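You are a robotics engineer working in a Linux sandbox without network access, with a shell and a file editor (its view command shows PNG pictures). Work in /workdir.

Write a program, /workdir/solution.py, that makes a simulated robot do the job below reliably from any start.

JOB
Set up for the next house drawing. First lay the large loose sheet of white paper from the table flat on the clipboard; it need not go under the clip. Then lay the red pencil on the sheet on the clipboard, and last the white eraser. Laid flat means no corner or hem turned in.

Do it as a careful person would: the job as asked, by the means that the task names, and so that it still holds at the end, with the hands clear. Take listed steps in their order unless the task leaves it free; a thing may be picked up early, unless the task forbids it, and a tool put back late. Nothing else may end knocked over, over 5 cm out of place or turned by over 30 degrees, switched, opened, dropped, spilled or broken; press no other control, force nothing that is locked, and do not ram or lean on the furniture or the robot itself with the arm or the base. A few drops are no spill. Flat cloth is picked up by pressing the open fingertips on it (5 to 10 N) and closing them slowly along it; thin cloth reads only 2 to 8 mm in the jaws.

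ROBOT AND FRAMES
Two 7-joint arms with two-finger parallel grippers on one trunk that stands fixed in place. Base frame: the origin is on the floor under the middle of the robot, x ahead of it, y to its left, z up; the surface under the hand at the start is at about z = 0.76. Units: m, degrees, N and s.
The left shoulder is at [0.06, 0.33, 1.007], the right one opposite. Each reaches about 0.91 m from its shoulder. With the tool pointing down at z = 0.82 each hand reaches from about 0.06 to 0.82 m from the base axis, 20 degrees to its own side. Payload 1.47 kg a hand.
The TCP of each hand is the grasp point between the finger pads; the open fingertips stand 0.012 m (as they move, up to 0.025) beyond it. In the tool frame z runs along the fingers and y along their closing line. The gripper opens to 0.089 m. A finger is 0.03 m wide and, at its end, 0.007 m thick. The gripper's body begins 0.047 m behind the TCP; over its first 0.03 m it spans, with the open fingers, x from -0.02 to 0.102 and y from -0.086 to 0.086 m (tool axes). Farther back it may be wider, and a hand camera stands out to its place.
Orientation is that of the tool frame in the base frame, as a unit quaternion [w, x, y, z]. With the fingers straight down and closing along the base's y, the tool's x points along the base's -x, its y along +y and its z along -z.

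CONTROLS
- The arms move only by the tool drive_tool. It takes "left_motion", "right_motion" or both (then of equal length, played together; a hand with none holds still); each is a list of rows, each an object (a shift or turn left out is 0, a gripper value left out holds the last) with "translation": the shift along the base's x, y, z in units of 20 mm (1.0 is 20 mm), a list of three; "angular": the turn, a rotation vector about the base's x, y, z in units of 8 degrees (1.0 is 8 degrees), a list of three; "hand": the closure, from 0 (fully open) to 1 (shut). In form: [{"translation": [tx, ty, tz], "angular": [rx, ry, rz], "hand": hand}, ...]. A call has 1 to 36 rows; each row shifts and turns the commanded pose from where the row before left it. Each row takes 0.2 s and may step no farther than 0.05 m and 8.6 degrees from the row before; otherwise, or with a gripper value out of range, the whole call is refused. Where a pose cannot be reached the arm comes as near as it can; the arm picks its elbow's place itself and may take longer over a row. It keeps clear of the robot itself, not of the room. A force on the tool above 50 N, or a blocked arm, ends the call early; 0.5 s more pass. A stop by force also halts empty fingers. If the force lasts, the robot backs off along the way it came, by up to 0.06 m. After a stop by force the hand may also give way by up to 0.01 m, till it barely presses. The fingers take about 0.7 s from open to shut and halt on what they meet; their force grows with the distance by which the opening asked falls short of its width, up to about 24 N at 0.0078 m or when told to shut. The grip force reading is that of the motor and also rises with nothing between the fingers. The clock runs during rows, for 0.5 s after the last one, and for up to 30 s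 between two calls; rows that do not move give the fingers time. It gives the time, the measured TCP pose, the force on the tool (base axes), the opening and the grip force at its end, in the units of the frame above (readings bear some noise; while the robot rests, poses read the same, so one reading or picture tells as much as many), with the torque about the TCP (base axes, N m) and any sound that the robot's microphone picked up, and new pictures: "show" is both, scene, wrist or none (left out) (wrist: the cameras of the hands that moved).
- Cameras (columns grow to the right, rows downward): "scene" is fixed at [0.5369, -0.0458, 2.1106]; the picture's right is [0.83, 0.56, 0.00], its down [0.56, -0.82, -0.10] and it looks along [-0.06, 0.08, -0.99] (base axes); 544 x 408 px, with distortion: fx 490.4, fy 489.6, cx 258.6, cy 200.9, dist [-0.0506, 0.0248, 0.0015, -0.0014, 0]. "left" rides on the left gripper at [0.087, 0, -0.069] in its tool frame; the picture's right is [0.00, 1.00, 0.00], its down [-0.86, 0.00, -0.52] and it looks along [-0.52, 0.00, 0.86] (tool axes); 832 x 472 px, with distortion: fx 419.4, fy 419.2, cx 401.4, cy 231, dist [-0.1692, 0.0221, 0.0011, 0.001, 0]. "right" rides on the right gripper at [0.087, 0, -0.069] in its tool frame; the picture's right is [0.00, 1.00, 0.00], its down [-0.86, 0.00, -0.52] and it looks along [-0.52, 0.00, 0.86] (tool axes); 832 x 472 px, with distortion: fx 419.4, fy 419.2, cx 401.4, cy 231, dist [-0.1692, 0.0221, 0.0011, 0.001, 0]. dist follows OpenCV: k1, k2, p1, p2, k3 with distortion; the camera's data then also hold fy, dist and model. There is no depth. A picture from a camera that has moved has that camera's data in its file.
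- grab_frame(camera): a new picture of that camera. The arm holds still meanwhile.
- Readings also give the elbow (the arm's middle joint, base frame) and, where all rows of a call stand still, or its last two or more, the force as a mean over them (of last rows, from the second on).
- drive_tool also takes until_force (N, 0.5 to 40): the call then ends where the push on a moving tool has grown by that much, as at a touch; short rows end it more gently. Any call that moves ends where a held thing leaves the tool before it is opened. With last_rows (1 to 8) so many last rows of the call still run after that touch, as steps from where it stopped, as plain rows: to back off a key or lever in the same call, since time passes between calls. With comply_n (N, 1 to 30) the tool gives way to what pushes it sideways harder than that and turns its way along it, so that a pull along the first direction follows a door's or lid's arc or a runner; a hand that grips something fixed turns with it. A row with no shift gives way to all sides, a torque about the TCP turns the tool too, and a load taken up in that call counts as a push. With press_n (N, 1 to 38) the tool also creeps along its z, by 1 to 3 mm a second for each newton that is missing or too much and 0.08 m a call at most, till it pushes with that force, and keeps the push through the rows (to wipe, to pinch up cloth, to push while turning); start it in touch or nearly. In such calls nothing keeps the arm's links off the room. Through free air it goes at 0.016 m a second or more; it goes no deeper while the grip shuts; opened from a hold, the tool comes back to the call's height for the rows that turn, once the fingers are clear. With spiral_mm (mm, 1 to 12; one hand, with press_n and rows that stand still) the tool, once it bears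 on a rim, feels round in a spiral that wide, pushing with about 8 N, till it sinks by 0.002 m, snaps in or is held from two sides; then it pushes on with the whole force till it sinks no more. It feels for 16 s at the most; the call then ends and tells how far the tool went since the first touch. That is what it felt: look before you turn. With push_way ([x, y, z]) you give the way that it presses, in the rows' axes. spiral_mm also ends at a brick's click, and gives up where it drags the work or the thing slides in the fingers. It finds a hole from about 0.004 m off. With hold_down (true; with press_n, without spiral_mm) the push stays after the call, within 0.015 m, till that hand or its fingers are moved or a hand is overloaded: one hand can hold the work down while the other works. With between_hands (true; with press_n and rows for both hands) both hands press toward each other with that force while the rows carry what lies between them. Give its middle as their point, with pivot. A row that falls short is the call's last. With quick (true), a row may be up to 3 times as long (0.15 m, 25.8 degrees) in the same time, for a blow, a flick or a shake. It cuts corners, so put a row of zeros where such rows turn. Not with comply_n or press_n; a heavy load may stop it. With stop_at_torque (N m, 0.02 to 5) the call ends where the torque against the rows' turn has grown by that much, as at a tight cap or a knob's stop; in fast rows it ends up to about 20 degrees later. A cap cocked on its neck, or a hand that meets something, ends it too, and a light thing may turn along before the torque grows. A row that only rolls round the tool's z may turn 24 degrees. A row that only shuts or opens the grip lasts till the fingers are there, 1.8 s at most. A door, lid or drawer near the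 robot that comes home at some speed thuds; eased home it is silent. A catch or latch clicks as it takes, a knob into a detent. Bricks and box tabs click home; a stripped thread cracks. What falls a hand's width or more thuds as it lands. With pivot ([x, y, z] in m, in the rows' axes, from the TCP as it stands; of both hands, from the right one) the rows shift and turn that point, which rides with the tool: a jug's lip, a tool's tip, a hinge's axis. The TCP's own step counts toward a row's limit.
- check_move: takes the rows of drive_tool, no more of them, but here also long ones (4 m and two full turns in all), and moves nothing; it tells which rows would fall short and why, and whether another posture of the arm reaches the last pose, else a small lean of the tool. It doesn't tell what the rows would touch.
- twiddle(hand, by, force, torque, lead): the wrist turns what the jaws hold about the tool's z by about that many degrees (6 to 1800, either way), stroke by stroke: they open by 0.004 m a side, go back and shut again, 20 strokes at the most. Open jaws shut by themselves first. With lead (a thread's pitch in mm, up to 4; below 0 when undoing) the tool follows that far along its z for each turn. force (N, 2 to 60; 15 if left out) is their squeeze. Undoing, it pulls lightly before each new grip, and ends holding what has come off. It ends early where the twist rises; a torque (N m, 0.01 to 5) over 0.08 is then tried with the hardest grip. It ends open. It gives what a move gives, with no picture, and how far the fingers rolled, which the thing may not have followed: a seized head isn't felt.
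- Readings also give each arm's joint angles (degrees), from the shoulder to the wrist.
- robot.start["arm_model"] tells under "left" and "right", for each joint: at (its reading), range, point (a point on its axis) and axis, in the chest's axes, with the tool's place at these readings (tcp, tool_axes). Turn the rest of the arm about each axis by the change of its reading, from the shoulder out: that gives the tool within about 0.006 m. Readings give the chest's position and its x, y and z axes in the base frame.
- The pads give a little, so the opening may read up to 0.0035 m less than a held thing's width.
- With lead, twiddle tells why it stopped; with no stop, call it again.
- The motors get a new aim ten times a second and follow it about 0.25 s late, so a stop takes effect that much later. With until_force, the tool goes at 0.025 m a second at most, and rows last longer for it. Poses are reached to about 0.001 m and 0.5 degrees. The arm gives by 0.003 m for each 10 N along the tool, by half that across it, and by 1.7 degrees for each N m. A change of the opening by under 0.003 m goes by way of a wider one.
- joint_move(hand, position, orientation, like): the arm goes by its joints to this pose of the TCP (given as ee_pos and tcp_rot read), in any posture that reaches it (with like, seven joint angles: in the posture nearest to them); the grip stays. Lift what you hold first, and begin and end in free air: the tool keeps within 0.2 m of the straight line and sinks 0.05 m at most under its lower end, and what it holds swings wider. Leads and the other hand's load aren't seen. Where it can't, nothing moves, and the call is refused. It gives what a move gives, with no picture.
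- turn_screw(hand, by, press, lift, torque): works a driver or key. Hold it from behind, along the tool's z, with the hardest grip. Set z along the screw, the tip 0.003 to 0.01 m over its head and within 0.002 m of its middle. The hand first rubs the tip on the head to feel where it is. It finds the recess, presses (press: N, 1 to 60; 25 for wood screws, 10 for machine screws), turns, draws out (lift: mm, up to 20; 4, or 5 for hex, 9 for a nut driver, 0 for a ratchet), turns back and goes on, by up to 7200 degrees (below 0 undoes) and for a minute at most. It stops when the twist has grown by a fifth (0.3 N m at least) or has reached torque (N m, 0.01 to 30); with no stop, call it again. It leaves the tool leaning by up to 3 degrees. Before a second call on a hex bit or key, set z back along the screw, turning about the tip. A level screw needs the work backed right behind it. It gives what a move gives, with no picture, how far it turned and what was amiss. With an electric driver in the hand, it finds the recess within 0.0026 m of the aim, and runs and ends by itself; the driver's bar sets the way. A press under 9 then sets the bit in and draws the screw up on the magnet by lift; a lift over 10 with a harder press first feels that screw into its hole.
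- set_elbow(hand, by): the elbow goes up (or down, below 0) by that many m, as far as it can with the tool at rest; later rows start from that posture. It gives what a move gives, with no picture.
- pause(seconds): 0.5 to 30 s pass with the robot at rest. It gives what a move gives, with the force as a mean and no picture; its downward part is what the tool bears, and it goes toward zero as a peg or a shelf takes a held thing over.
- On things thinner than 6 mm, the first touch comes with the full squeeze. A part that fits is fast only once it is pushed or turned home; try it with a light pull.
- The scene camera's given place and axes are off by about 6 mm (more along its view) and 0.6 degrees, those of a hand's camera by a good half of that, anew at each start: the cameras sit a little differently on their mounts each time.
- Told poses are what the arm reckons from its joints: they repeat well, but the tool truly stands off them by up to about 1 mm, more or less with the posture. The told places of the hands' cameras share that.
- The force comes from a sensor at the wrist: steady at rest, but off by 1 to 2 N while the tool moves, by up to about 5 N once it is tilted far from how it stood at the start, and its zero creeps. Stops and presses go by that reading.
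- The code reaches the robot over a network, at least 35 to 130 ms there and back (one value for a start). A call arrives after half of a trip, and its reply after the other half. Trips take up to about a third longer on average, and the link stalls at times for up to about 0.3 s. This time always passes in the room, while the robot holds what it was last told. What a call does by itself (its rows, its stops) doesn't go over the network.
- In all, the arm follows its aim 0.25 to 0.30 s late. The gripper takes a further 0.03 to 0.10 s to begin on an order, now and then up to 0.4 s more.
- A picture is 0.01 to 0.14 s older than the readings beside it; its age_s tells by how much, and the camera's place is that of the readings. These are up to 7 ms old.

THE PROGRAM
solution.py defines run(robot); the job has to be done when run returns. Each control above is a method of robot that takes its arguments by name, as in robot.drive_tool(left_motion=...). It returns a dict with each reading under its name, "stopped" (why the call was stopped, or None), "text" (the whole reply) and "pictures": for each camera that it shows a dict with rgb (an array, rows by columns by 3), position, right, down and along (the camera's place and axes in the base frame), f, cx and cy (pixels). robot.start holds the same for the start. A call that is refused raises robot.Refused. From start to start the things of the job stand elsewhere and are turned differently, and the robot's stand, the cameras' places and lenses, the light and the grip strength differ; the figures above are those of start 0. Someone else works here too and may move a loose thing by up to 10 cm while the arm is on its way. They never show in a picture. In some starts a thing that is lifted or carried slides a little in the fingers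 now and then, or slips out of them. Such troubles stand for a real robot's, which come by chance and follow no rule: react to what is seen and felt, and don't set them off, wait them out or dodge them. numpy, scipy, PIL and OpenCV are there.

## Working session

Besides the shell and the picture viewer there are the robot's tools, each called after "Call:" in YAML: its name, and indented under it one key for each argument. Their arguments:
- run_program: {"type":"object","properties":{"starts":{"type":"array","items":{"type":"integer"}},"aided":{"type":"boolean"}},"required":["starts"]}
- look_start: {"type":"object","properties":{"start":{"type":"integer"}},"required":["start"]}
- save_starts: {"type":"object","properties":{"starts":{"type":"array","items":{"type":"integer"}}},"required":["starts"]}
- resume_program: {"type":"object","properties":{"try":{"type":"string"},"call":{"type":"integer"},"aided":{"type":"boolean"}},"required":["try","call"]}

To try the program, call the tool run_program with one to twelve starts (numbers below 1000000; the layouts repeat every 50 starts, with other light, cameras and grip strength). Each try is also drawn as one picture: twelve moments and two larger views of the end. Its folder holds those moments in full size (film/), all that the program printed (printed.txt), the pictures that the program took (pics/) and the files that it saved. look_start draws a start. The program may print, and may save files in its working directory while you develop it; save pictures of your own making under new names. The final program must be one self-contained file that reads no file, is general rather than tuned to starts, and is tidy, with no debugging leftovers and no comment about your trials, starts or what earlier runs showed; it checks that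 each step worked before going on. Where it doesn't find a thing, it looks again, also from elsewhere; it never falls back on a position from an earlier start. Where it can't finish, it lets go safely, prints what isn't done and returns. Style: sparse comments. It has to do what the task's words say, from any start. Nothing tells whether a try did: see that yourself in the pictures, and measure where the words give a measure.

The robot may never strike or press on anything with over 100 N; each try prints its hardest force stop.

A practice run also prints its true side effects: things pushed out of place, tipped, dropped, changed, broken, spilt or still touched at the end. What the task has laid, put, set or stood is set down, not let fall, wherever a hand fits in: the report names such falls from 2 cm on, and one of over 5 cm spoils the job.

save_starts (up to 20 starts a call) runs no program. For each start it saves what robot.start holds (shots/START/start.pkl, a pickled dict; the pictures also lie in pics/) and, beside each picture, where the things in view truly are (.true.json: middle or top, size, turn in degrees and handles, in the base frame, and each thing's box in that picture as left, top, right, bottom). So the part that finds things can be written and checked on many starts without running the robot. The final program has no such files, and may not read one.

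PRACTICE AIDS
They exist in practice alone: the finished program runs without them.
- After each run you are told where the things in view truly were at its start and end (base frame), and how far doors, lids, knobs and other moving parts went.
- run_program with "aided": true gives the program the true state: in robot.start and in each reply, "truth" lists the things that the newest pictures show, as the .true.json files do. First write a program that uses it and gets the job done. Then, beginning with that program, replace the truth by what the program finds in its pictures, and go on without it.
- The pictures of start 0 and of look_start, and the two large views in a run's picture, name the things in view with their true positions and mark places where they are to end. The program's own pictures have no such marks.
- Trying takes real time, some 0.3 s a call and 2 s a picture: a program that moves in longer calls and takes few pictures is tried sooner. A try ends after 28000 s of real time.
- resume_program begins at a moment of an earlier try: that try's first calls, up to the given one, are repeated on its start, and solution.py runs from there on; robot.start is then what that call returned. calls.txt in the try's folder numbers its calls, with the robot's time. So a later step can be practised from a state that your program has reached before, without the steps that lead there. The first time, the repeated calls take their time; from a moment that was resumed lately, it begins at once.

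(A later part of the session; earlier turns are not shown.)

```bash
cd /workdir && ls && cat p_head.py && cat p_vision.py
```

```text
__pycache__
aided.py
brief.sh
build.sh
ds.py
e2.py
e3.py
ee.py
ev.py
fp.py
h_edge.py
h_lean.py
h_reach.py
h_slip.py
h_txt.py
lay.py
lg.sh
lib.py
main.py
odd.sh
old_motion.py
p_head.py
p_motion.py
p_vision.py
pics
pp.py
pv.py
runs
sheet.py
shots
show.py
solution.py
st.py
st2.py
start0
t_er.py
t_grasp.py
t_pic.py
tr.py
v
vb.sh
"""Lay the sheet flat on the clipboard, then the red pencil and the eraser on it.

Pinching would crease the paper, so the right hand only bows it into a low arch,
and the left hand slips a finger under the arch and carries the sheet by its edge.
"""
from contextlib import suppress
from dataclasses import dataclass, replace
from functools import cached_property
from itertools import product

import cv2
import numpy as np
from scipy.ndimage import map_coordinates, maximum_filter, maximum_filter1d, uniform_filter
from scipy.spatial.transform import Rotation

DESK_Z = 0.76
SHEET_SIZE = (0.297, 0.210)
BOARD_SIZE = (0.348, 0.232)
BOARD_THICKNESS = 0.003
CLIP_SIZE, CLIP_FROM_MIDDLE = (0.05, 0.11), 0.131
PENCIL_SIZE = (0.122, 0.008)
ERASER_SIZE = (0.042, 0.020)
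POT_RADIUS, POT_HEIGHT = 0.041, 0.10
LAMP_RADIUS = 0.07

LEFT_SHOULDER = np.array([0.06, 0.33])
POSTURE = [50, -20, -20, 120, -8, 80, -150]
FULL_GAP, EMPTY_GAP = 0.089, 0.0005
FINGER_WIDTH, FINGER_THICKNESS = 0.03, 0.007
FINGERTIP = 0.0255  # beyond the TCP, with the fingers nearly shut
CAMERA_IN_TOOL = np.array([0.087, 0.0, -0.069])
CAMERA_PITCH = 31.0


class Unfinished(Exception):
    """A step of the job cannot be done."""


# ---------------------------------------------------------------- geometry

def heading(angle):
    return np.array([np.cos(np.radians(angle)), np.sin(np.radians(angle))])


def wrap(angle, period):
    return (angle + period / 2) % period - period / 2


def at_height(point, height):
    return np.array([point[0], point[1], DESK_Z + height])


@dataclass
class Shape:
    """A rectangle on the desk, grown all round by a radius."""
    centre: np.ndarray
    angle: float = 0.0
    size: tuple = (0.0, 0.0)
    radius: float = 0.0
    score: float = 0.0

    @property
    def axes(self):
        return np.array([heading(self.angle), heading(self.angle + 90)])

    def world(self, points):
        return self.centre + np.asarray(points) @ self.axes

    def local(self, points):
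        return (np.asarray(points) - self.centre) @ self.axes.T

    def distance(self, points):
        beyond = np.abs(self.local(points)) - np.array(self.size) / 2
        outside = np.linalg.norm(np.maximum(beyond, 0), axis=-1)
        return outside + np.minimum(beyond.max(axis=-1), 0) - self.radius

    def corners(self):
        return self.world(np.array([[1, 1], [-1, 1], [-1, -1], [1, -1]]) * self.size / 2)

    def outline(self):
        if self.radius:
            return self.centre + self.radius * heading(np.arange(0, 360, 10)).T
        ends = self.corners()
        return np.vstack([np.linspace(a, b, 20) for a, b in zip(ends, np.roll(ends, 1, 0))])

    def clearance(self, others):
        return min((min(self.distance(other.outline()).min(), other.distance(self.centre))
                    for other in others), default=1.0)

    def toward(self, goal, share):
        return replace(self, centre=self.centre + share * (goal.centre - self.centre),
                       angle=self.angle + share * (goal.angle - self.angle))


def misfit(shape, other):
    """Shift and turn between two places of a thing."""
    return np.linalg.norm(shape.centre - other.centre), abs(wrap(shape.angle - other.angle, 180))


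WORK_AREA = Shape(np.array([0.5, 0.0]), 0.0, (0.76, 1.4))


# ---------------------------------------------------------------- seeing

def best(shapes):
    return max(filter(None, shapes), key=lambda shape: shape.score, default=None)


def both_ways(seen):
    """How well a rectangle's seen sides fix it in its worse direction."""
    return min(seen[::2].max(), seen[1::2].max())


def patch(first, last, half_width):
    """Points 1 mm apart over a stretch of a shape's long axis."""
    return np.stack(np.meshgrid(np.arange(first, last, 0.001),
                                np.arange(-half_width, half_width + 1e-4, 0.001)), -1)


def box(image, rows, columns):
    return cv2.blur(image, (max(round(columns), 1) | 1, max(round(rows), 1) | 1),
                    borderType=cv2.BORDER_CONSTANT)


def edge_support(top, size, span, contrast):
    """For a pale rectangle at each cell: the share of its edge that falls off outward."""
    total = 0
    for axis in (0, 1):
        rise = np.roll(top, -span, axis) - np.roll(top, span, axis)
        rise = np.nan_to_num(np.clip(rise / contrast, -1, 1))
        lines = box(rise, 1, size[1]) if axis == 0 else box(rise, size[0], 1)
        half = round(size[axis] / 2)
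        total += size[1 - axis] * (np.roll(lines, half, axis) - np.roll(lines, -half, axis))
    return total / (2 * sum(size))


def spread(top, size):
    """The standard deviation of what can be seen in a rectangle at each cell."""
    seen = np.maximum(box(np.isfinite(top).astype(np.float32), *size), 1e-3)
    mean, square = (box(np.nan_to_num(top) ** power, *size) / seen for power in (1, 2))
    return np.sqrt(np.abs(square - mean ** 2))


class View:
    """A picture from a hand with open fingers, and the things that it shows on the desk."""

    def __init__(self, picture):
        self.camera = picture
        self.eye = np.array(picture["position"], float)
        along = np.array(picture["along"], float)
        self.range = (self.eye[2] - DESK_Z) / -along[2]
        self.middle = (self.eye + self.range * along)[:2]
        smooth = cv2.GaussianBlur(picture["rgb"].astype(np.float32), (0, 0), 0.7)
        self.red, self.green, self.blue = np.log(smooth + 20).transpose(2, 0, 1)

    def read(self, image, points, height):
        """The image's values at points over the desk, NaN where they cannot be seen."""
        camera = self.camera
        rays = np.insert(points, 2, DESK_Z + height, axis=-1) - self.eye
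        depth = np.maximum(rays @ camera["along"], 1e-6)
        x, y = rays @ camera["right"] / depth, rays @ camera["down"] / depth
        k1, k2, p1, p2, k3 = camera["dist"]
        r = x * x + y * y
        scale = 1 + r * (k1 + r * (k2 + r * k3))
        column = (x * scale + 2 * p1 * x * y + p2 * (r + 2 * x * x)) * camera["f"] + camera["cx"]
        row = (y * scale + p1 * (r + 2 * y * y) + 2 * p2 * x * y) * camera["fy"] + camera["cy"]
        fingers = (y > 0.13) & (np.abs(x) > 0.32) & (np.abs(x) < 0.46 + 0.8 * y)
        values = map_coordinates(image, [row, column], order=1, cval=np.nan)
        return np.where(fingers | (r > 2.4), np.nan, values).astype(np.float32)

    def grid(self, step):
        ticks = step * np.arange(-round(1.15 * self.range / step), round(1.15 * self.range / step) + 1)
        return self.middle + np.stack(np.meshgrid(ticks, ticks, indexing="ij"), -1)

    def scan(self, image, height, step, turn, rate, size, wanted=None):
        """The best place at each angle, best first; rate scores a map with the length downward."""
        points = self.grid(step)
        top = self.read(image, points, height)
        top[WORK_AREA.distance(points) > 0] = np.nan
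        if wanted:
            top[~wanted(points)] = np.nan
        half = len(top) // 2
        found = []
        for angle in np.arange(0, 180, turn):
            matrix = cv2.getRotationMatrix2D((half, half), -float(angle), 1)
            score = rate(cv2.warpAffine(top, matrix, top.shape, borderValue=np.nan))
            cell = np.array(np.unravel_index(score.argmax(), score.shape))
            centre = Shape(self.middle, angle).world(step * (cell - half))
            found.append(Shape(centre, float(angle), size, score=float(score.max())))
        return sorted(found, key=lambda shape: -shape.score)

    def fit_edges(self, shape, height, contrast, cover=None, slack=0.008):
        """Settle a pale rectangle on its edges.

        Gives it with the shares of each side that were seen as an edge, and that were hidden."""
        size = np.array(shape.size)
        normals = np.array([[1, 0], [0, 1], [-1, 0], [0, -1]], float)[:, None]
        rim = (normals / 2 + np.linspace(-0.44, 0.44, 28)[:, None] * normals[..., ::-1]) * size
        normals = np.broadcast_to(normals, rim.shape)
        lever = rim[..., 0] * normals[..., 1] - rim[..., 1] * normals[..., 0]
        terms = np.dstack([normals, lever, rim * normals])
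        zoom = np.ones(2)
        for reach in np.minimum((slack, 0.005, 0.004), size[1] / 4):
            offsets = np.arange(-reach, reach + 0.001, 0.0004)
            points = shape.world(zoom * rim[:, :, None] + offsets[:, None] * normals[:, :, None])
            profile = self.read(self.blue, points, height)
            if cover:
                inside = cover.distance(points) < 0.0015
                profile = np.where(inside, profile[..., [len(offsets) // 2 - 4]], profile)
                profile[inside[..., len(offsets) // 2 - 4]] = np.nan
            hidden = maximum_filter(np.isnan(profile).any(-1), (1, 3))
            profile = uniform_filter(np.nan_to_num(profile), (1, 3, 3))
            fallen = profile < np.maximum.accumulate(profile, -1) - contrast
            first = offsets[fallen.argmax(-1)]
            slope = np.where(offsets < first[..., None] + 0.002, np.gradient(profile, axis=-1), 0)
            edge = offsets[slope.argmin(-1)]
            level = profile.max(-1)
            weight = seen = fallen[..., -1] & ~hidden & (level > np.median(level) - 0.6)
            for _ in range(6):
                design = np.vstack([(terms * weight[..., None]).reshape(-1, 5),
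                                    np.diag([0.1, 0.1, 0.01, *(0.3 * size)])])
                target = np.append(edge * weight, [0, 0, 0, *(0.3 * size * (1 - zoom))])
                change = np.linalg.lstsq(design, target, rcond=None)[0]
                miss = np.abs(edge - terms @ change)
                weight = seen / np.hypot(1, miss / 0.0007)
            shape = replace(shape, centre=shape.world(change[:2]),
                            angle=shape.angle + np.degrees(change[2]))
            zoom += change[3:]
        seen = (seen & (miss < 0.002)).mean(1) * np.all(size * abs(zoom - 1) < 0.009 + 0.01 * size)
        hidden = hidden.mean(1)
        return replace(shape, score=seen.sum() / (4 - 0.6 * hidden.sum())), seen, hidden

    def edge_offset(self, edge):
        """How far outward of a place on the sheet's edge the paper seems to end."""
        points = patch(-0.025, 0.015, 0.012)
        profile = np.exp(self.read(self.blue, edge.world(points), 0.001))
        if np.isnan(profile).any():
            return np.nan
        return np.median(points[0, np.gradient(profile, axis=1).argmin(1), 0])

    def rectangles(self, size, height, cover=None):
        cells = np.array(size) / 0.0025

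        def rate(top):
            return edge_support(top, cells, 1, 0.15) - 0.7 * spread(top, cells - 3)

        bare = cover and (lambda points: cover.distance(points) > 0.001)
        return [self.fit_edges(shape, height, 0.07, cover)
                for shape in self.scan(self.blue, height, 0.0025, 1.5, rate, size, bare)[:4]]

    @cached_property
    def sheet(self):
        return best(shape for shape, seen, _ in self.rectangles(SHEET_SIZE, 0.002)
                    if shape.score > 0.58 and np.sort(seen)[1] > 0.4)

    @cached_property
    def clipboard(self):
        """Its angle points from the clip to the free end."""
        board = best(shape for shape, seen, hidden
                     in self.rectangles(BOARD_SIZE, BOARD_THICKNESS, self.sheet)
                     if both_ways(seen) > 0.5 and np.sort(seen + hidden)[1] > 0.7 and shape.score > 0.55)
        if not board:
            return None
        detail = []
        for end in (-1, 1):
            points = board.world(end * patch(0.104, 0.158, 0.05))
            top = self.read(self.blue, points, 0.006)
            if self.sheet:
                top[self.sheet.distance(points) < 0.004] = np.nan
            detail.append(np.mean(np.hypot(*np.gradient(top)) > 0.05))
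        if max(detail) < 0.03 + 2 * min(detail):
            return replace(board, score=board.score / 2)
        return replace(board, angle=board.angle + 180 * np.argmax(detail))

    def clipboard_near(self, before):
        """Once the sheet covers it, its clip and much of its rim may not show."""
        board = self.clipboard
        if board and board.score > 0.55:
            return board
        if board and misfit(board, before)[1] < 20:
            return replace(board, angle=before.angle + wrap(board.angle - before.angle, 180))
        board, seen, _ = self.fit_edges(before, BOARD_THICKNESS, 0.07, self.sheet)
        return board if both_ways(seen) > 0.5 else None

    @cached_property
    def pencil(self):
        crimson = self.red - self.green - np.abs(self.blue - self.green - 0.1)

        def rate(top):
            strip = box(np.nan_to_num(top), 5, 1)
            beside = np.maximum(np.roll(strip, 4, 1), np.roll(strip, -4, 1))
            ridge = np.clip((strip - np.maximum(beside, 0.15)) / 0.35, 0, 1)
            beyond = box(ridge, 15, 3)
            return box(ridge, 47, 1) - np.maximum(np.roll(beyond, 38, 0), np.roll(beyond, -38, 0))

        shape = self.scan(crimson, 0.005, 0.002, 4, rate, PENCIL_SIZE)[0]
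        if shape.score < 0.6:
            return None
        points = patch(-0.075, 0.075, 0.008)
        values = self.read(crimson, shape.world(points), 0.005)
        weights = np.nan_to_num(np.clip(values - 0.3, 0, 0.15)).ravel()
        points = points.reshape(-1, 2)
        (long, both), (_, wide) = np.cov(points.T, aweights=weights + 1e-9)
        return replace(shape, centre=shape.world(np.average(points, 0, weights + 1e-9)),
                       angle=shape.angle + np.degrees(np.arctan2(2 * both, long - wide)) / 2)

    @cached_property
    def eraser(self):
        colours = np.array([self.red, self.green, self.blue])
        tint = np.ptp(colours, axis=0)
        white = colours.min(0) - tint
        bright = np.percentile(white, 95)
        cells = np.array(ERASER_SIZE) / 0.0016

        def rate(top):
            return edge_support(top, cells, 3, 0.3) - spread(top, cells - 4)

        def off_lamp(points):
            around = self.read(self.green - self.red, points, 0.03)
            return box((around > 0.2).astype(np.float32), 45, 45) < 0.15

        found = []
        for shape in self.scan(np.maximum(white, bright - 0.9), 0.011, 0.0016, 7.5, rate,
                               ERASER_SIZE, off_lamp)[:4]:
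            shape = self.fit_edges(shape, 0.011, 0.1)[0]
            face = shape.world(patch(-0.016, 0.016, 0.005))
            level, hue = (np.median(self.read(image, face, 0.011)) for image in (white, tint))
            around = self.read(white, replace(shape, size=(0.066, 0.044)).outline(), 0)
            if (shape.score > 0.84 and hue < 0.16 and level > bright - 0.4
                    and np.mean(around < level - 0.3) > 0.75):
                found.append(shape)
        return best(found)

    def eraser_on(self, sheet, clip, expected=()):
        """On or beside the sheet, white on white, it shows by a faint outline."""
        cells = np.array(ERASER_SIZE) / 0.001 - 1
        paper = self.read(self.blue, sheet.world(patch(-0.14, 0.14, 0.1)), 0.004)
        if np.isfinite(paper).mean() < 0.2:
            return None
        dimmest = np.nanpercentile(paper, 30) - 0.3

        def rate(top):
            down, across = np.nan_to_num(np.abs(np.gradient(top)))
            sides = []
            for axis, rise, side in ((0, down - across, (1, cells[1] - 2)),
                                     (1, across - down, (cells[0] - 2, 1))):
                lines = box(maximum_filter1d(np.clip(rise / 0.02 - 0.2, 0, 1), 3, axis), *side)
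                sides += [np.roll(lines, way * round(cells[axis] / 2), axis) for way in (1, -1)]
            dark = box(np.nan_to_num(np.clip((dimmest - top) / 0.1, 0, 1), nan=1), *(cells - 4))
            return (sum(sides) + np.min(sides, 0)) / 5 - dark - spread(top, cells - 4)

        def near(points):
            bare = self.pencil.distance(points) > 0.005 if self.pencil else True
            return bare & (sheet.distance(points) < 0.055) & (clip.distance(points) > 0)

        shape = self.scan(self.blue, 0.0145, 0.001, 6, rate, ERASER_SIZE, near)[0]
        least = 0.47 if any(misfit(shape, place)[0] < 0.02 for place in expected) else 0.63
        return shape if shape.score > least else None

    @cached_property
    def clutter(self):
        """Points of the green and blue things about the sheet."""
        if not self.sheet:
            return np.empty((0, 2))
        points = self.grid(0.002)
        cool = self.read(np.maximum(self.green - self.red, self.blue - self.red - 0.22), points, 0.004)
        beside = self.sheet.distance(points)
        mask = (cool > np.nanmedian(cool[beside < 0]) + 0.04) & (beside > 0.004) & (beside < 0.25)
        mask = cv2.morphologyEx(mask.astype(np.uint8), cv2.MORPH_OPEN, np.ones((2, 2)))
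        return np.unique(np.round(points[mask > 0] / 0.005), axis=0) * 0.005

    def disc(self, mask, radius, heights):
        """A round thing that fills the mask's blob at all these heights."""
        mask = cv2.morphologyEx(mask.astype(np.uint8), cv2.MORPH_OPEN, np.ones((3, 3)))
        blobs, _ = cv2.findContours(mask, cv2.RETR_EXTERNAL, cv2.CHAIN_APPROX_SIMPLE)
        points = self.grid(0.004)
        found = []
        for blob in sorted(blobs, key=cv2.contourArea)[-4:]:
            hull = cv2.fillConvexPoly(np.zeros(mask.shape, np.float32), cv2.convexHull(blob), 1)
            inside = points[np.all([self.read(hull, points, height) > 0.5 for height in heights], 0)]
            if len(inside):
                shape = Shape(inside.mean(0), radius=radius)
                common = np.sum(shape.distance(inside) < 0)
                shape.score = common / (len(inside) + np.pi * (radius / 0.004) ** 2 - common)
                found.append(shape)
        return best(shape for shape in found if shape.score > 0.55 and WORK_AREA.distance(shape.centre) < 0)

    @cached_property
    def pot(self):
        return self.disc((self.green - self.blue > 0.45) & (self.red - self.green < 0.6), POT_RADIUS, (0, POT_HEIGHT))

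    @cached_property
    def lamp(self):
        return self.disc((self.green - self.red > 0.2) & (self.blue - self.green < 0.3), LAMP_RADIUS, (0.015,))
```

```bash
cd /workdir && cat p_motion.py
```

```text
# ---------------------------------------------------------------- arms

def tool_rotation(yaw, lean=(0.0, 0.0, 0.0)):
    """Fingers down, turned by yaw, then leant by a level rotation vector (degrees)."""
    return (Rotation.from_rotvec(lean, degrees=True)
            * Rotation.from_euler("z", yaw, degrees=True) * Rotation.from_quat([0, 1, 0, 0]))


class Arm:
    def __init__(self, robot, side):
        self.robot, self.side, self.state = robot, side, robot.start
        self.sign = 1 if side == "left" else -1

    @property
    def position(self):
        return np.array(self.state[self.side + "_ee_pos"], float)

    @property
    def rotation(self):
        return Rotation.from_quat(np.roll(self.state[self.side + "_tcp_rot"], -1))

    @property
    def gap(self):
        return self.state[self.side + "_finger_gap"]

    @property
    def height(self):
        return self.position[2] - DESK_Z

    def attitude(self):
        """Yaw and lean, with the yaw counted the way that this wrist is free to turn."""
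        _, _, z, w = (self.rotation * tool_rotation(0).inv()).as_quat()
        middle = 90 * self.sign
        yaw = middle + wrap(2 * np.degrees(np.arctan2(z, w)) - middle, 360)
        return yaw, (self.rotation * tool_rotation(yaw).inv()).as_rotvec(degrees=True)

    def line(self, position, yaw=None, lean=None, step=0.04, turn=7.5, count=1):
        start, (yaw0, lean0) = self.position, self.attitude()
        shift = np.asarray(position) - start
        roll = 0.0 if yaw is None else yaw - yaw0
        tip = np.zeros(3) if lean is None else np.asarray(lean) - lean0
        count = int(np.ceil(max(count, np.linalg.norm(shift) / step,
                                np.hypot(roll, np.linalg.norm(tip)) / turn)))
        return [(start + s * shift, tool_rotation(yaw0 + s * roll, lean0 + s * tip))
                for s in np.arange(1, count + 1) / count]

    def rows(self, poses):
        before = [(self.position, self.rotation)] + poses
        return [{"translation": ((p - p0) / 0.02).tolist(),
                 "angular": ((r * r0.inv()).as_rotvec(degrees=True) / 8).tolist()}
                for (p0, r0), (p, r) in zip(before, poses)]

    def follow(self, poses, gap=None, **options):
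        """Run through the poses, easing the fingers to gap. False if it was stopped."""
        rows = self.rows(poses)
        if gap is not None:
            for row, width in zip(rows, np.linspace(self.gap, gap, len(rows) + 1)[1:]):
                row["hand"] = float(np.clip(1 - width / FULL_GAP, 0, 1))
        for first in range(0, len(rows), 36):
            motion = {self.side + "_motion": rows[first:first + 36]}
            self.state = self.robot.drive_tool(**motion, **options)
            if self.state["stopped"]:
                return False
        return True

    def move(self, position, yaw=None, lean=None, gap=None, step=0.04, count=1, **options):
        return self.follow(self.line(position, yaw, lean, step, count=count), gap, **options)

    def rise(self, height, step=0.03):
        return self.height >= height - 0.005 or self.move(at_height(self.position, height), step=step)

    def reach(self, position, yaw, lean=(0.0, 0.0, 0.0), gap=None, step=0.04):
        """Move through free air and tell whether the tool got there."""
        for _ in range(2):
            if not self.move(position, yaw, lean, gap, step):
                return False
            twist = (self.rotation * tool_rotation(yaw, lean).inv()).magnitude()
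            if np.linalg.norm(self.position - position) < 0.002 and twist < 0.03:
                return True
        return False

    def can_reach(self, poses):
        """Whether the arm could run through these (position, yaw, lean) one after another."""
        path = self.line(*poses[0], step=0.1, turn=30)
        path += [(position, tool_rotation(yaw, lean)) for position, yaw, lean in poses[1:]]
        reply = self.robot.check_move(**{self.side + "_motion": self.rows(path)})
        return "fall short" not in reply["text"]

    def touch(self, depth, force=2.5):
        """Go down by this much at most and tell whether something was felt."""
        return not self.move(self.position - [0, 0, depth], step=0.004, until_force=force)

    def set_down(self, height):
        """Come down to this height, or to where a light touch is felt twice, and ease off."""
        before = np.inf
        while height + 0.0035 < self.height < before - 0.001:
            before = self.height
            poses = self.line(at_height(self.position, max(height, before - 0.05)), step=0.0015)
            lowest, rotation = poses[-1]
            self.follow(poses + [(lowest + [0, 0, 0.0015], rotation)], until_force=1, last_rows=1)

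    def glide(self, shift, turn=0.0):
        """Slide and turn the fingertips, keeping them pressed down."""
        poses = self.line(self.position + np.append(shift, 0), self.attitude()[0] + turn,
                          step=0.01, turn=6, count=3)
        return self.follow(poses, press_n=4)

    def press(self, point, yaw, force=4, **options):
        """Set the open fingertips on a flat thing."""
        self.rise(0.15)
        return (self.reach(at_height(point, 0.15), yaw, gap=FULL_GAP)
                and self.reach(at_height(point, 0.07), yaw)
                and not self.touch(0.04, 8) and self.touch(0.025)
                and self.move(self.position, count=2, press_n=force, **options))

    def view(self):
        return View(self.robot.grab_frame(camera=self.side)["pictures"][self.side])

    def hover(self, spot, height=0.44):
        """Aim the camera at a spot from above, well clear of the desk's things."""
        eye = at_height([np.clip(spot[0] - 0.08, 0.22, 0.40),
                         np.clip(spot[1], *((0.0, 0.28) if self.sign > 0 else (-0.46, -0.24)))],
                        height)
        ahead = np.degrees(np.arctan2(spot[0] - eye[0], height)) + 3
        lean = (0.0, np.clip(CAMERA_PITCH - ahead, -10, 25), 0.0)
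        rotation = tool_rotation(0, lean)
        place = eye - rotation.apply(CAMERA_IN_TOOL)
        twist = (self.rotation * rotation.inv()).magnitude()
        if np.linalg.norm(place - self.position) > 0.03 or twist > 0.1 or self.gap < FULL_GAP - 0.005:
            self.rise(0.15)
            self.move(place, 0, lean, FULL_GAP)
        joints = self.state[self.side + "_joint angles"]
        if joints[6] > 0 or joints[0] < -90:
            self.unwind()
            self.move(place, 0, lean, FULL_GAP)

    def unwind(self):
        """Take up the plain posture, far from anything that the arm might swing against."""
        place = at_height([0.3, 0.25 * self.sign - 0.07], 0.36)
        self.move(place)
        with suppress(self.robot.Refused):
            self.state = self.robot.joint_move(hand=self.side, position=place.tolist(),
                                               orientation=[0, 0, 1, 0], like=POSTURE)


# ---------------------------------------------------------------- the job

THINGS = ("sheet", "clipboard", "pencil", "eraser", "pot", "lamp")
SURVEY = [(0.60, -0.46), (0.48, -0.32), (0.30, 0.28), (0.60, 0.26), (0.46, 0.03)]

ARCH_FROM_EDGE, ARCH_HEIGHT = 0.15, 0.013
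ARCH_SLACKS = (0.0095, 0.013, 0.017)  # the more slack, the likelier a dent
SCOOP_TILT, SCOOP_GAP, SCOOP_DEPTH = 50.0, 0.045, 0.017
DRAG_HEIGHT, RELEASE_HEIGHT = 0.045, 0.014
SHEET_TOLERANCES = ((0.008, 2), (0.012, 4), (0.022, 6))  # shift and turn, eased after each nudge
HOLDS = {"pencil": [(offset, 0) for offset in np.linspace(-0.039, 0.039, 7)],
         "eraser": [(0, 0), (0, 90)]}  # shift along the thing and turn against it
TILTS = (0, -7, 7, -14, 14, -20, 20, -27, 27)
FINGER_ROOM, CARRY_HEIGHT = 0.013, 0.022


def clip_of(board):
    return Shape(board.world([-CLIP_FROM_MIDDLE, 0]), board.angle, CLIP_SIZE)


def sheet_goal(board, sheet):
    """The sheet squarely on the board, its foot just inside the end away from the clip.

    A sheet that already lies in front of the clip stays there, as it would not slide over it."""
    along = (BOARD_SIZE[0] - SHEET_SIZE[0]) / 2 - 0.004
    before_clip = (SHEET_SIZE[0] + CLIP_SIZE[0]) / 2 - CLIP_FROM_MIDDLE
    if board.distance(sheet.centre) < 0 and board.local(sheet.centre)[0] > before_clip - 0.003:
        along = before_clip + 0.002
    return replace(sheet, centre=board.world([along, 0]),
                   angle=sheet.angle + wrap(board.angle - sheet.angle, 180))


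def scoop_pose(edge, outward, depth, height, gap):
    """The tilted hand with its lower fingertip depth under an edge and height over the desk."""
    yaw = outward - 90
    lean = np.append(-SCOOP_TILT * heading(yaw), 0)
    rotation = tool_rotation(yaw, lean)
    pad = rotation.apply([0, gap / 2, FINGERTIP])
    lowest = rotation.apply([0, gap / 2 + FINGER_THICKNESS, FINGERTIP])
    return at_height(edge - depth * heading(outward) - pad[:2], height - lowest[2]), yaw, lean


@dataclass
class Grasp:
    """Where the fingertips meet on the desk, and how the hand stands over them.

    It tilts only about its closing line, so that both fingers reach down to the desk."""
    point: np.ndarray
    yaw: float
    tilt: float = 0.0
    width: float = FULL_GAP

    @property
    def gap(self):
        return min(self.width + 2 * FINGER_ROOM, FULL_GAP)

    @property
    def fingers(self):
        return Shape(self.point, self.yaw, (FINGER_WIDTH, self.gap + 2 * FINGER_THICKNESS))

    @property
    def wrist(self):
        return Shape(self.under(0.28), radius=0.065)

    @property
    def outline(self):
        """What the hand and its camera cover up to the pot's height."""
        return [Shape(self.under(0.09), self.yaw, (0.05, 0.125 + self.gap / 2)),
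                Shape(self.under(0.09) - 0.055 * heading(self.yaw), self.yaw, (0.11, 0.05))]

    def under(self, length):
        """The point of the desk under the hand's axis, this far up from the fingertips."""
        return self.point + length * np.sin(np.radians(self.tilt)) * heading(self.yaw)

    def pose(self, height):
        """The hand with the lowest corner of its fingertips at this height."""
        cosine, sine = np.abs(heading(self.tilt))
        position = at_height(self.under(FINGERTIP), height + FINGERTIP * cosine + FINGER_WIDTH / 2 * sine)
        return position, self.yaw, np.append(self.tilt * heading(self.yaw + 90), 0)

    def resembles(self, other):
        return abs(self.yaw - other.yaw) < 10 and np.linalg.norm(self.under(0.28) - other.under(0.28)) < 0.02


class Job:
    def __init__(self, robot):
        self.left, self.right = Arm(robot, "left"), Arm(robot, "right")
        self.seen = {}
        self.carried = set()
        self.missed = []
        self.clutter = np.empty((0, 2))
        self.sheet_home = None

    # ------------------------------------------------------------ looking

    def look(self, spot, height=0.44):
        arm = self.right if spot[1] < -0.15 else self.left
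        if arm is self.left and self.right.position[1] > -0.23:
            self.park_right()
        arm.hover(spot, height)
        return arm.view()

    def park_right(self):
        self.right.rise(0.15)
        self.right.move(at_height([0.38, min(self.right.position[1], -0.32)], 0.3), 0)

    def watch(self, spot):
        """Put the left hand where it sees a spot from the side and leaves room for the right."""
        self.left.hover([spot[0], max(spot[1] + 0.3, 0)])

    def find(self, view, name):
        if name == "clipboard" and name in self.seen:
            before = self.seen[name]
            board = view.clipboard_near(before)
            unmoved = board and np.all(np.less(misfit(board, before), (0.008, 2)))
            # It was measured best while it was still bare.
            return before if unmoved and "sheet" in self.carried else board
        if name == "eraser":
            return view.eraser or view.eraser_on(view.sheet or self.seen["sheet"],
                                                 clip_of(self.seen["clipboard"]), self.known(name))
        return getattr(view, name)

    def survey(self):
        views = [self.look(spot, 0.47) for spot in SURVEY]
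        for name in THINGS:
            found = [(shape.score - 0.3 * np.linalg.norm(shape.centre - view.middle), shape)
                     for view in views if (shape := getattr(view, name))]
            if found:
                self.seen[name] = max(found, key=lambda entry: entry[0])[1]
        self.clutter = np.vstack([view.clutter for view in views[:2]])
        for shape in self.known(*THINGS):
            self.clutter = self.clutter[shape.distance(self.clutter) > 0.012]

    def locate(self, name):
        """Look for a thing where it was last seen, then all over the desk."""
        places = [((x, y), 0.45) for x in (0.42, 0.58, 0.28)
                  for y in ((-0.32, 0.0, 0.28) if name == "sheet" else (0.28, 0.0, -0.32))]
        if name in self.seen:
            last = self.seen[name].centre
            places = [(last, 0.44), (last + [-0.08, -0.1], 0.36)] + places
        for spot, height in places:
            shape = self.find(self.look(spot, height), name)
            if shape and np.linalg.norm(shape.centre - spot) > 0.06:
                shape = self.find(self.look(shape.centre), name) or shape
            if shape:
                self.seen[name] = shape
                return shape
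        raise Unfinished(f"the {name} was not found")

    def known(self, *names):
        return [self.seen[name] for name in names if name in self.seen]

    def sheet_is_at(self, place):
        """Whether the left hand's camera sees the sheet there, past the right hand."""
        shape, seen, _ = self.left.view().fit_edges(place, 0.002, 0.07, slack=0.016)
        shift, turn = misfit(shape, place)
        return both_ways(seen) > 0.2 and shift < 0.016 and turn < 5

    # ------------------------------------------------------------ the sheet

    def plan_turn(self, sheet, goal):
        """A pivot near the sheet's first place and a turn about it that sweeps nothing away."""
        board = self.seen["clipboard"].outline()
        things = np.vstack([self.clutter, board]
                           + [shape.outline() for shape in self.known("pencil", "eraser", "pot")])
        steps = np.arange(-0.1, 0.101, 0.01)
        shifts = np.stack(np.meshgrid(steps, steps), -1).reshape(-1, 1, 2)
        turn = goal.angle - sheet.angle
        plans = []
        for angle in (turn, turn - np.copysign(180, turn)):
            if abs(angle) < 115:
                sweep = [Shape(self.sheet_home, sheet.angle + part, SHEET_SIZE)
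                         for part in np.linspace(0, angle, 20)]
                room = np.min([place.distance(things - shifts).min(1) for place in sweep], 0)
                margin = sweep[-1].distance(board - shifts).min(1)
                cost = (np.linalg.norm(shifts[:, 0], axis=1) + 1e-4 * abs(angle)
                        + 5 * np.maximum(0.015 - room, 0) + 3 * np.maximum(0.035 - margin, 0))
< truncated lines 323-326 >
...y_sheet(self, sheet, goal, trust):
        """Slide the sheet clear of the clipboard and turn it square to it."""
        left, right, board = self.left, self.right, self.seen["clipboard"]
        pivot, turn = self.plan_turn(sheet, goal)
        if "sheet" not in self.carried and board.clearance([sheet]) < 0.004:
            # The sheet's end may lie under the clipboard, which must not come along.
            left.press(board.centre + [0, 0.05], 90 if abs(board.axes[0, 1]) > 0.7 else 20,
                       force=3, hold_down=True)
        else:
            self.watch(sheet.centre)
        off_board = np.clip(0.06 - board.distance(sheet.centre), 0, 0.06)
        slid = (right.press(sheet.centre - [0, off_board], min(0.0, -turn))
                and right.glide(pivot - sheet.centre))
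        left.rise(0.15)
        if slid:
            self.seen["sheet"] = sheet = replace(sheet, centre=pivot)
            self.watch(pivot)
            slid = self.sheet_is_at(sheet) or trust
        slid = slid and right.glide(np.zeros(2), turn)
        right.rise(0.15)
        return slid

    def nudge_sheet(self, sheet, goal):
        """Slide the sheet home with the fingertips, set beside whatever lies on it."""
        board = self.seen["clipboard"]
        low, tall = self.known("pencil", "eraser") + [clip_of(board)], self.known("pot")

        def cost(option):
            spot, yaw = option
            tips = Grasp(sheet.world(spot), yaw).fingers
            hand = Grasp(goal.world(spot), yaw).outline
            inside = -max(place.distance(tips.corners()).max() for place in (sheet, board))
            room = min(tips.clearance(low), inside)
            return (np.linalg.norm(spot) + 1e-4 * abs(yaw - 30) + 20 * max(0.015 - room, 0)
                    + 20 * max(0.025 - min(part.clearance(tall) for part in hand), 0))

        yaws = wrap(sheet.angle + np.array([0, 90]) - 55, 180) + 55
        spot, yaw = min((((along, across), yaw) for along in np.arange(-0.1, 0.11, 0.025)
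                         for across in np.arange(-0.06, 0.07, 0.03) for yaw in yaws), key=cost)
        if self.left.press(sheet.world(spot), yaw):
            self.left.glide(goal.world(spot) - sheet.world(spot), goal.angle - sheet.angle)
            self.seen["sheet"] = goal
        self.left.rise(0.15)

    def choose_hold(self, sheet, goal):
        """The point on the sheet's left edge to take it by, and that edge's outward angle."""
        quarter = round((110 - sheet.angle) / 90)
        across, along = SHEET_SIZE if quarter % 2 == 0 else SHEET_SIZE[::-1]
        outward = 90 * quarter

        def cost(hold):
            hands = [Shape(place.world(hold + 0.09 * heading(outward) + 0.03 * heading(outward + 90)),
                           place.angle + outward, (0.20, 0.15))
                     for place in (sheet, sheet.toward(goal, 0.7), goal)]
            finger = Shape(sheet.world(hold + 0.02 * heading(outward)),
                           sheet.angle + outward, (0.06, FINGER_WIDTH))
            room = min(hand.clearance(self.known("pot", "lamp")) for hand in hands)
            return (0.1 * abs(hold @ heading(outward + 90)) + max(0.025 - room, 0)
                    + max(0.01 - finger.clearance(self.known("pencil", "eraser")), 0))

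        limit = along / 2 - 0.06
        holds = [across / 2 * heading(outward) + offset * heading(outward + 90)
                 for offset in np.linspace(-limit, limit, 11)]
        return min(holds, key=cost), outward

    def bow_sheet(self, edge):
        """Close the right hand on the sheet until its edge is seen to stand clear of the desk."""
        right, view = self.right, self.left.view()
        flat, start = view.edge_offset(edge), right.gap
        slope = (view.eye[2] - DESK_Z) / edge.local(view.eye[:2])[0]
        for slack in ARCH_SLACKS:
            right.move(right.position, gap=start - slack, count=3, press_n=4, hold_down=True)
            if slope * (flat - self.left.view().edge_offset(edge)) > ARCH_HEIGHT:
                return True
        return False

    def take_sheet(self, sheet, edge, trust):
        """Bow the sheet with the right hand and take its raised edge with the left."""
        left, right = self.left, self.right
        middle = edge.world([-ARCH_FROM_EDGE, 0])
        self.watch(edge.world([-0.1, 0]))
        if not (right.press(middle, edge.angle - 180) and (self.sheet_is_at(sheet) or trust)):
            return False

        def pose(depth, height, gap=SCOOP_GAP):
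            return scoop_pose(edge.centre, edge.angle, depth, height, gap)

        under = (self.bow_sheet(edge)
                 and left.move(*pose(-0.03, 0.12), gap=SCOOP_GAP)
                 and left.reach(*pose(-0.012, 0.006), step=0.02)
                 and left.reach(*pose(0, 0.002), step=0.006)
                 and left.reach(*pose(SCOOP_DEPTH, 0.002), step=0.004))
        right.move(right.position, gap=FULL_GAP, count=4, press_n=4, hold_down=True)
        if under:
            left.move(*pose(SCOOP_DEPTH, 0.01, 0), gap=0, count=8)
        right.move(at_height(edge.world([-ARCH_FROM_EDGE - 0.03, 0]), 0.2))
        return under and left.gap > EMPTY_GAP

    def carry_sheet(self, sheet, goal, trust):
        left = self.left
        hold, outward = self.choose_hold(sheet, goal)

        def pose(place, height):
            return scoop_pose(place.world(hold), place.angle + outward, SCOOP_DEPTH, height, 0)

        held = self.take_sheet(sheet, Shape(sheet.world(hold), sheet.angle + outward), trust)
        place = sheet
        if held:
            self.carried.add("sheet")
            self.park_right()
            start, end = sheet.world(hold), goal.world(hold)
            distance = max(np.linalg.norm(end - start), 0.04)
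            # It comes down over the last stretch, so that its tail is never pushed back.
            arrived = (left.move(*pose(sheet, DRAG_HEIGHT), step=0.015)
                       and left.move(*pose(sheet.toward(goal, 1 - 0.04 / distance), DRAG_HEIGHT), step=0.02)
                       and left.move(*pose(goal, RELEASE_HEIGHT), step=0.012))
            gone = np.linalg.norm((left.position - pose(sheet, 0)[0])[:2])
            place = goal if arrived else sheet.toward(goal, min(gone / distance, 1))
            if not arrived and left.gap > EMPTY_GAP:
                left.move(*pose(place, RELEASE_HEIGHT), step=0.012)
        self.seen["sheet"] = place
        if left.height < 0.1:
            opening = left.rotation.apply([0, (left.gap - 0.02) / 2, 0])
            left.move(left.position + opening, gap=0.02, count=4)
            left.move(left.position + np.append(0.03 * heading(place.angle + outward), 0.004), step=0.008)
        left.rise(0.16)
        self.right.rise(0.2)
        return held

    def lay_sheet(self):
        """Bring the sheet onto the clipboard, or make sure that it still lies there."""
        settled = int("sheet" in self.carried)
        nudges, failures, readied = 0, 0, False
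        for _ in range(12):
            board, sheet = self.locate("clipboard"), self.locate("sheet")
            if self.sheet_home is None:
                self.sheet_home = sheet.centre
            goal = sheet_goal(board, sheet)
            shift, turn = misfit(sheet, goal)
            most_shift, most_turn = SHEET_TOLERANCES[min(settled + nudges, 2)]
            if shift < most_shift and turn < most_turn:
                return
            loaded = settled and sheet.clearance(self.known("pencil", "eraser")) < 0
            if board.distance(sheet.centre) < 0 and turn < 25 and nudges < 4:
                self.nudge_sheet(sheet, goal)
                nudges += 1
            elif loaded:
                break
            elif turn > 22 or board.clearance([sheet]) < (0.016 if readied else 0.026):
                readied = self.ready_sheet(sheet, goal, failures > 1)
                failures = 0 if readied else failures + 1
            else:
                failures = 0 if self.carry_sheet(sheet, goal, failures > 1) else failures + 1
                nudges = 0
        raise Unfinished("the sheet does not lie square on the clipboard")

    # ------------------------------------------------------------ pencil and eraser

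    def choose_grasp(self, name, item):
        """The grasp in reach that keeps the hand clearest of what stands and lies around."""
        tall, lamps = self.known("pot", "lamp"), self.known("lamp")
        low = [shape for shape in self.known("clipboard", "pencil", "eraser")
               if shape is not item and shape.distance(item.centre) > 0]
        options = []
        for (offset, turn), tilt, half in product(HOLDS[name], TILTS, (-180, 0, 180)):
            yaw = wrap(item.angle + turn - 70, 180) + 70 + half
            grasp = Grasp(item.world([offset, 0]), yaw, tilt, item.size[0 if turn else 1])
            lowest = grasp.point + np.sign(tilt) * FINGER_WIDTH / 2 * heading(yaw)
            if -70 < yaw < 215 and np.linalg.norm(lowest - item.centre) < 0.042:
                lacking = [0.02 - part.clearance(tall) for part in grasp.outline]
                lacking += [0.003 - grasp.fingers.clearance(low + tall), 0.005 - grasp.wrist.clearance(lamps),
                            0.065 - grasp.wrist.distance(LEFT_SHOULDER) / 2]
                cost = (0.2 * abs(offset) + 1e-4 * (abs(yaw - 70) + turn + 7 * abs(tilt))
                        + 2 * np.maximum(lacking, 0).sum() + 0.012 * sum(map(grasp.resembles, self.missed)))
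                options.append((cost, grasp))
        refused = []
        for _, grasp in sorted(options, key=lambda option: option[0]):
            if not any(map(grasp.resembles, refused)):
                if self.left.can_reach([grasp.pose(height) for height in (0.115, 0.05, -0.005)]):
                    return grasp
                refused.append(grasp)
        raise Unfinished(f"the {name} is out of reach")

    def pick(self, name, trust):
        """Take a thing off the desk; gives the grasp, or None."""
        arm, item = self.left, self.seen[name]
        grasp = self.choose_grasp(name, item)
        arm.reach(*grasp.pose(0.115), gap=FULL_GAP)
        close = self.find(arm.view(), name)
        if close:
            self.seen[name] = close
            shift, turn = misfit(item, close)
            if shift > 0.02 or turn > 12:
                return None
            turn = wrap(close.angle - item.angle, 180)
            point = Shape(close.centre, item.angle + turn).world(item.local(grasp.point))
            grasp = replace(grasp, point=point, yaw=grasp.yaw + turn)
        elif not trust:
            return None
        floor = grasp.pose(0)[0][2]
        if (arm.move(*grasp.pose(0.095), gap=grasp.gap, count=3) and arm.reach(*grasp.pose(0.06))
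                and not arm.touch(arm.position[2] - floor - 0.016, 8)
                and arm.touch(0.026) and arm.position[2] < floor + 0.005):
            on_paper = self.seen["sheet"].distance(grasp.point) < 0.03
            arm.move(arm.position + [0, 0, 0.0023 if on_paper else 0.0013])
            arm.move(arm.position, gap=0, count=2)
            if 0.45 * grasp.width < arm.gap < grasp.width + 0.004:
                return grasp
            arm.move(arm.position, gap=max(grasp.gap, arm.gap + 0.01), count=3)
        self.missed.append(grasp)
        arm.rise(0.14)
        return None

    def item_spot(self, name):
        """Where on the sheet a thing goes, and the hand's yaw there."""
        sheet = self.seen["sheet"]
        yaw = wrap(sheet.angle - 55, 90) + 55
        others = self.known("eraser" if name == "pencil" else "pencil")
        side = -1 if name == "pencil" else 1
        spots = Shape(sheet.centre, yaw).world([[0, 0.03 * side], [0, -0.03 * side], [0.05, 0.05],
                                                [-0.05, -0.05], [0.05, -0.05], [-0.05, 0.05]])
        return max(spots, key=lambda spot: min(Shape(spot, yaw, (0.05, 0.055)).clearance(others), 0.02)), yaw

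    def carry_item(self, name, grasp):
        """Carry the held thing low over the desk, round the pot, and set it down."""
        arm, item = self.left, self.seen[name]
        spot, yaw = self.item_spot(name)
        offset = Shape(grasp.point, grasp.yaw).local(item.centre)
        route = [grasp, replace(grasp, point=Shape(spot, yaw).world(-offset), yaw=yaw)]
        for pot in self.known("pot"):
            path = [replace(grasp, point=point, yaw=angle) for point, angle
                    in zip(np.linspace(grasp.point, route[-1].point, 12), np.linspace(grasp.yaw, yaw, 12))]
            room = [pot.clearance(step.outline + [Shape(step.point, step.yaw, item.size)])
                    for step in path]
            if min(room) < min(0.025, room[0] - 0.003):
                front = min(pot.centre[0] - POT_RADIUS - 0.14, grasp.point[0])
                route[1:1] = [replace(grasp, point=np.array([front, grasp.point[1]])),
                              replace(grasp, point=np.array([front, spot[1]]), yaw=yaw)]
        held, level = arm.gap, arm.height + 0.002
        if self.seen["clipboard"].distance(grasp.point) > 0:
            level += BOARD_THICKNESS
        self.carried.add(name)
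        for step in route:
            if not arm.move(*step.pose(CARRY_HEIGHT), step=0.025) or arm.gap < held / 2:
                break
        if arm.gap > EMPTY_GAP:
            arm.set_down(level)  # pressing on it would make the sheet creep
        arm.move(arm.position, gap=held + 0.016, count=5)
        self.seen[name] = replace(item, centre=arm.position[:2])
        arm.move(at_height(arm.position, 0.08), step=0.015)
        arm.rise(0.15)

    def lies_on_sheet(self, name):
        return self.seen["sheet"].distance(self.locate(name).corners()).max() < -0.008

    def lay_item(self, name):
        failures = 0
        for _ in range(8):
            if self.lies_on_sheet(name):
                return
            grasp = self.pick(name, failures > 0)
            failures = 0 if grasp else failures + 1
            if grasp:
                self.carry_item(name, grasp)
                self.locate(name)
                self.lay_sheet()
        raise Unfinished(f"the {name} does not lie on the sheet")

    # ------------------------------------------------------------ all of it

    def run(self):
        self.survey()
        self.lay_sheet()
        for _ in range(3):
            self.lay_item("pencil")
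            self.lay_item("eraser")
            if self.lies_on_sheet("pencil"):
                return
        raise Unfinished("the pencil does not stay on the sheet")

    def let_go(self):
        for arm in (self.left, self.right):
            if arm.height < 0.1 and arm.gap < 0.03:
                arm.touch(max(arm.height - FINGERTIP, 0) + 0.003)
                arm.move(arm.position, gap=arm.gap + 0.02, count=5)
            arm.rise(0.2)


def run(robot):
    job = Job(robot)
    try:
        job.run()
    except (Unfinished, robot.Refused) as trouble:
        print("Not done:", trouble)
        job.let_go()
```

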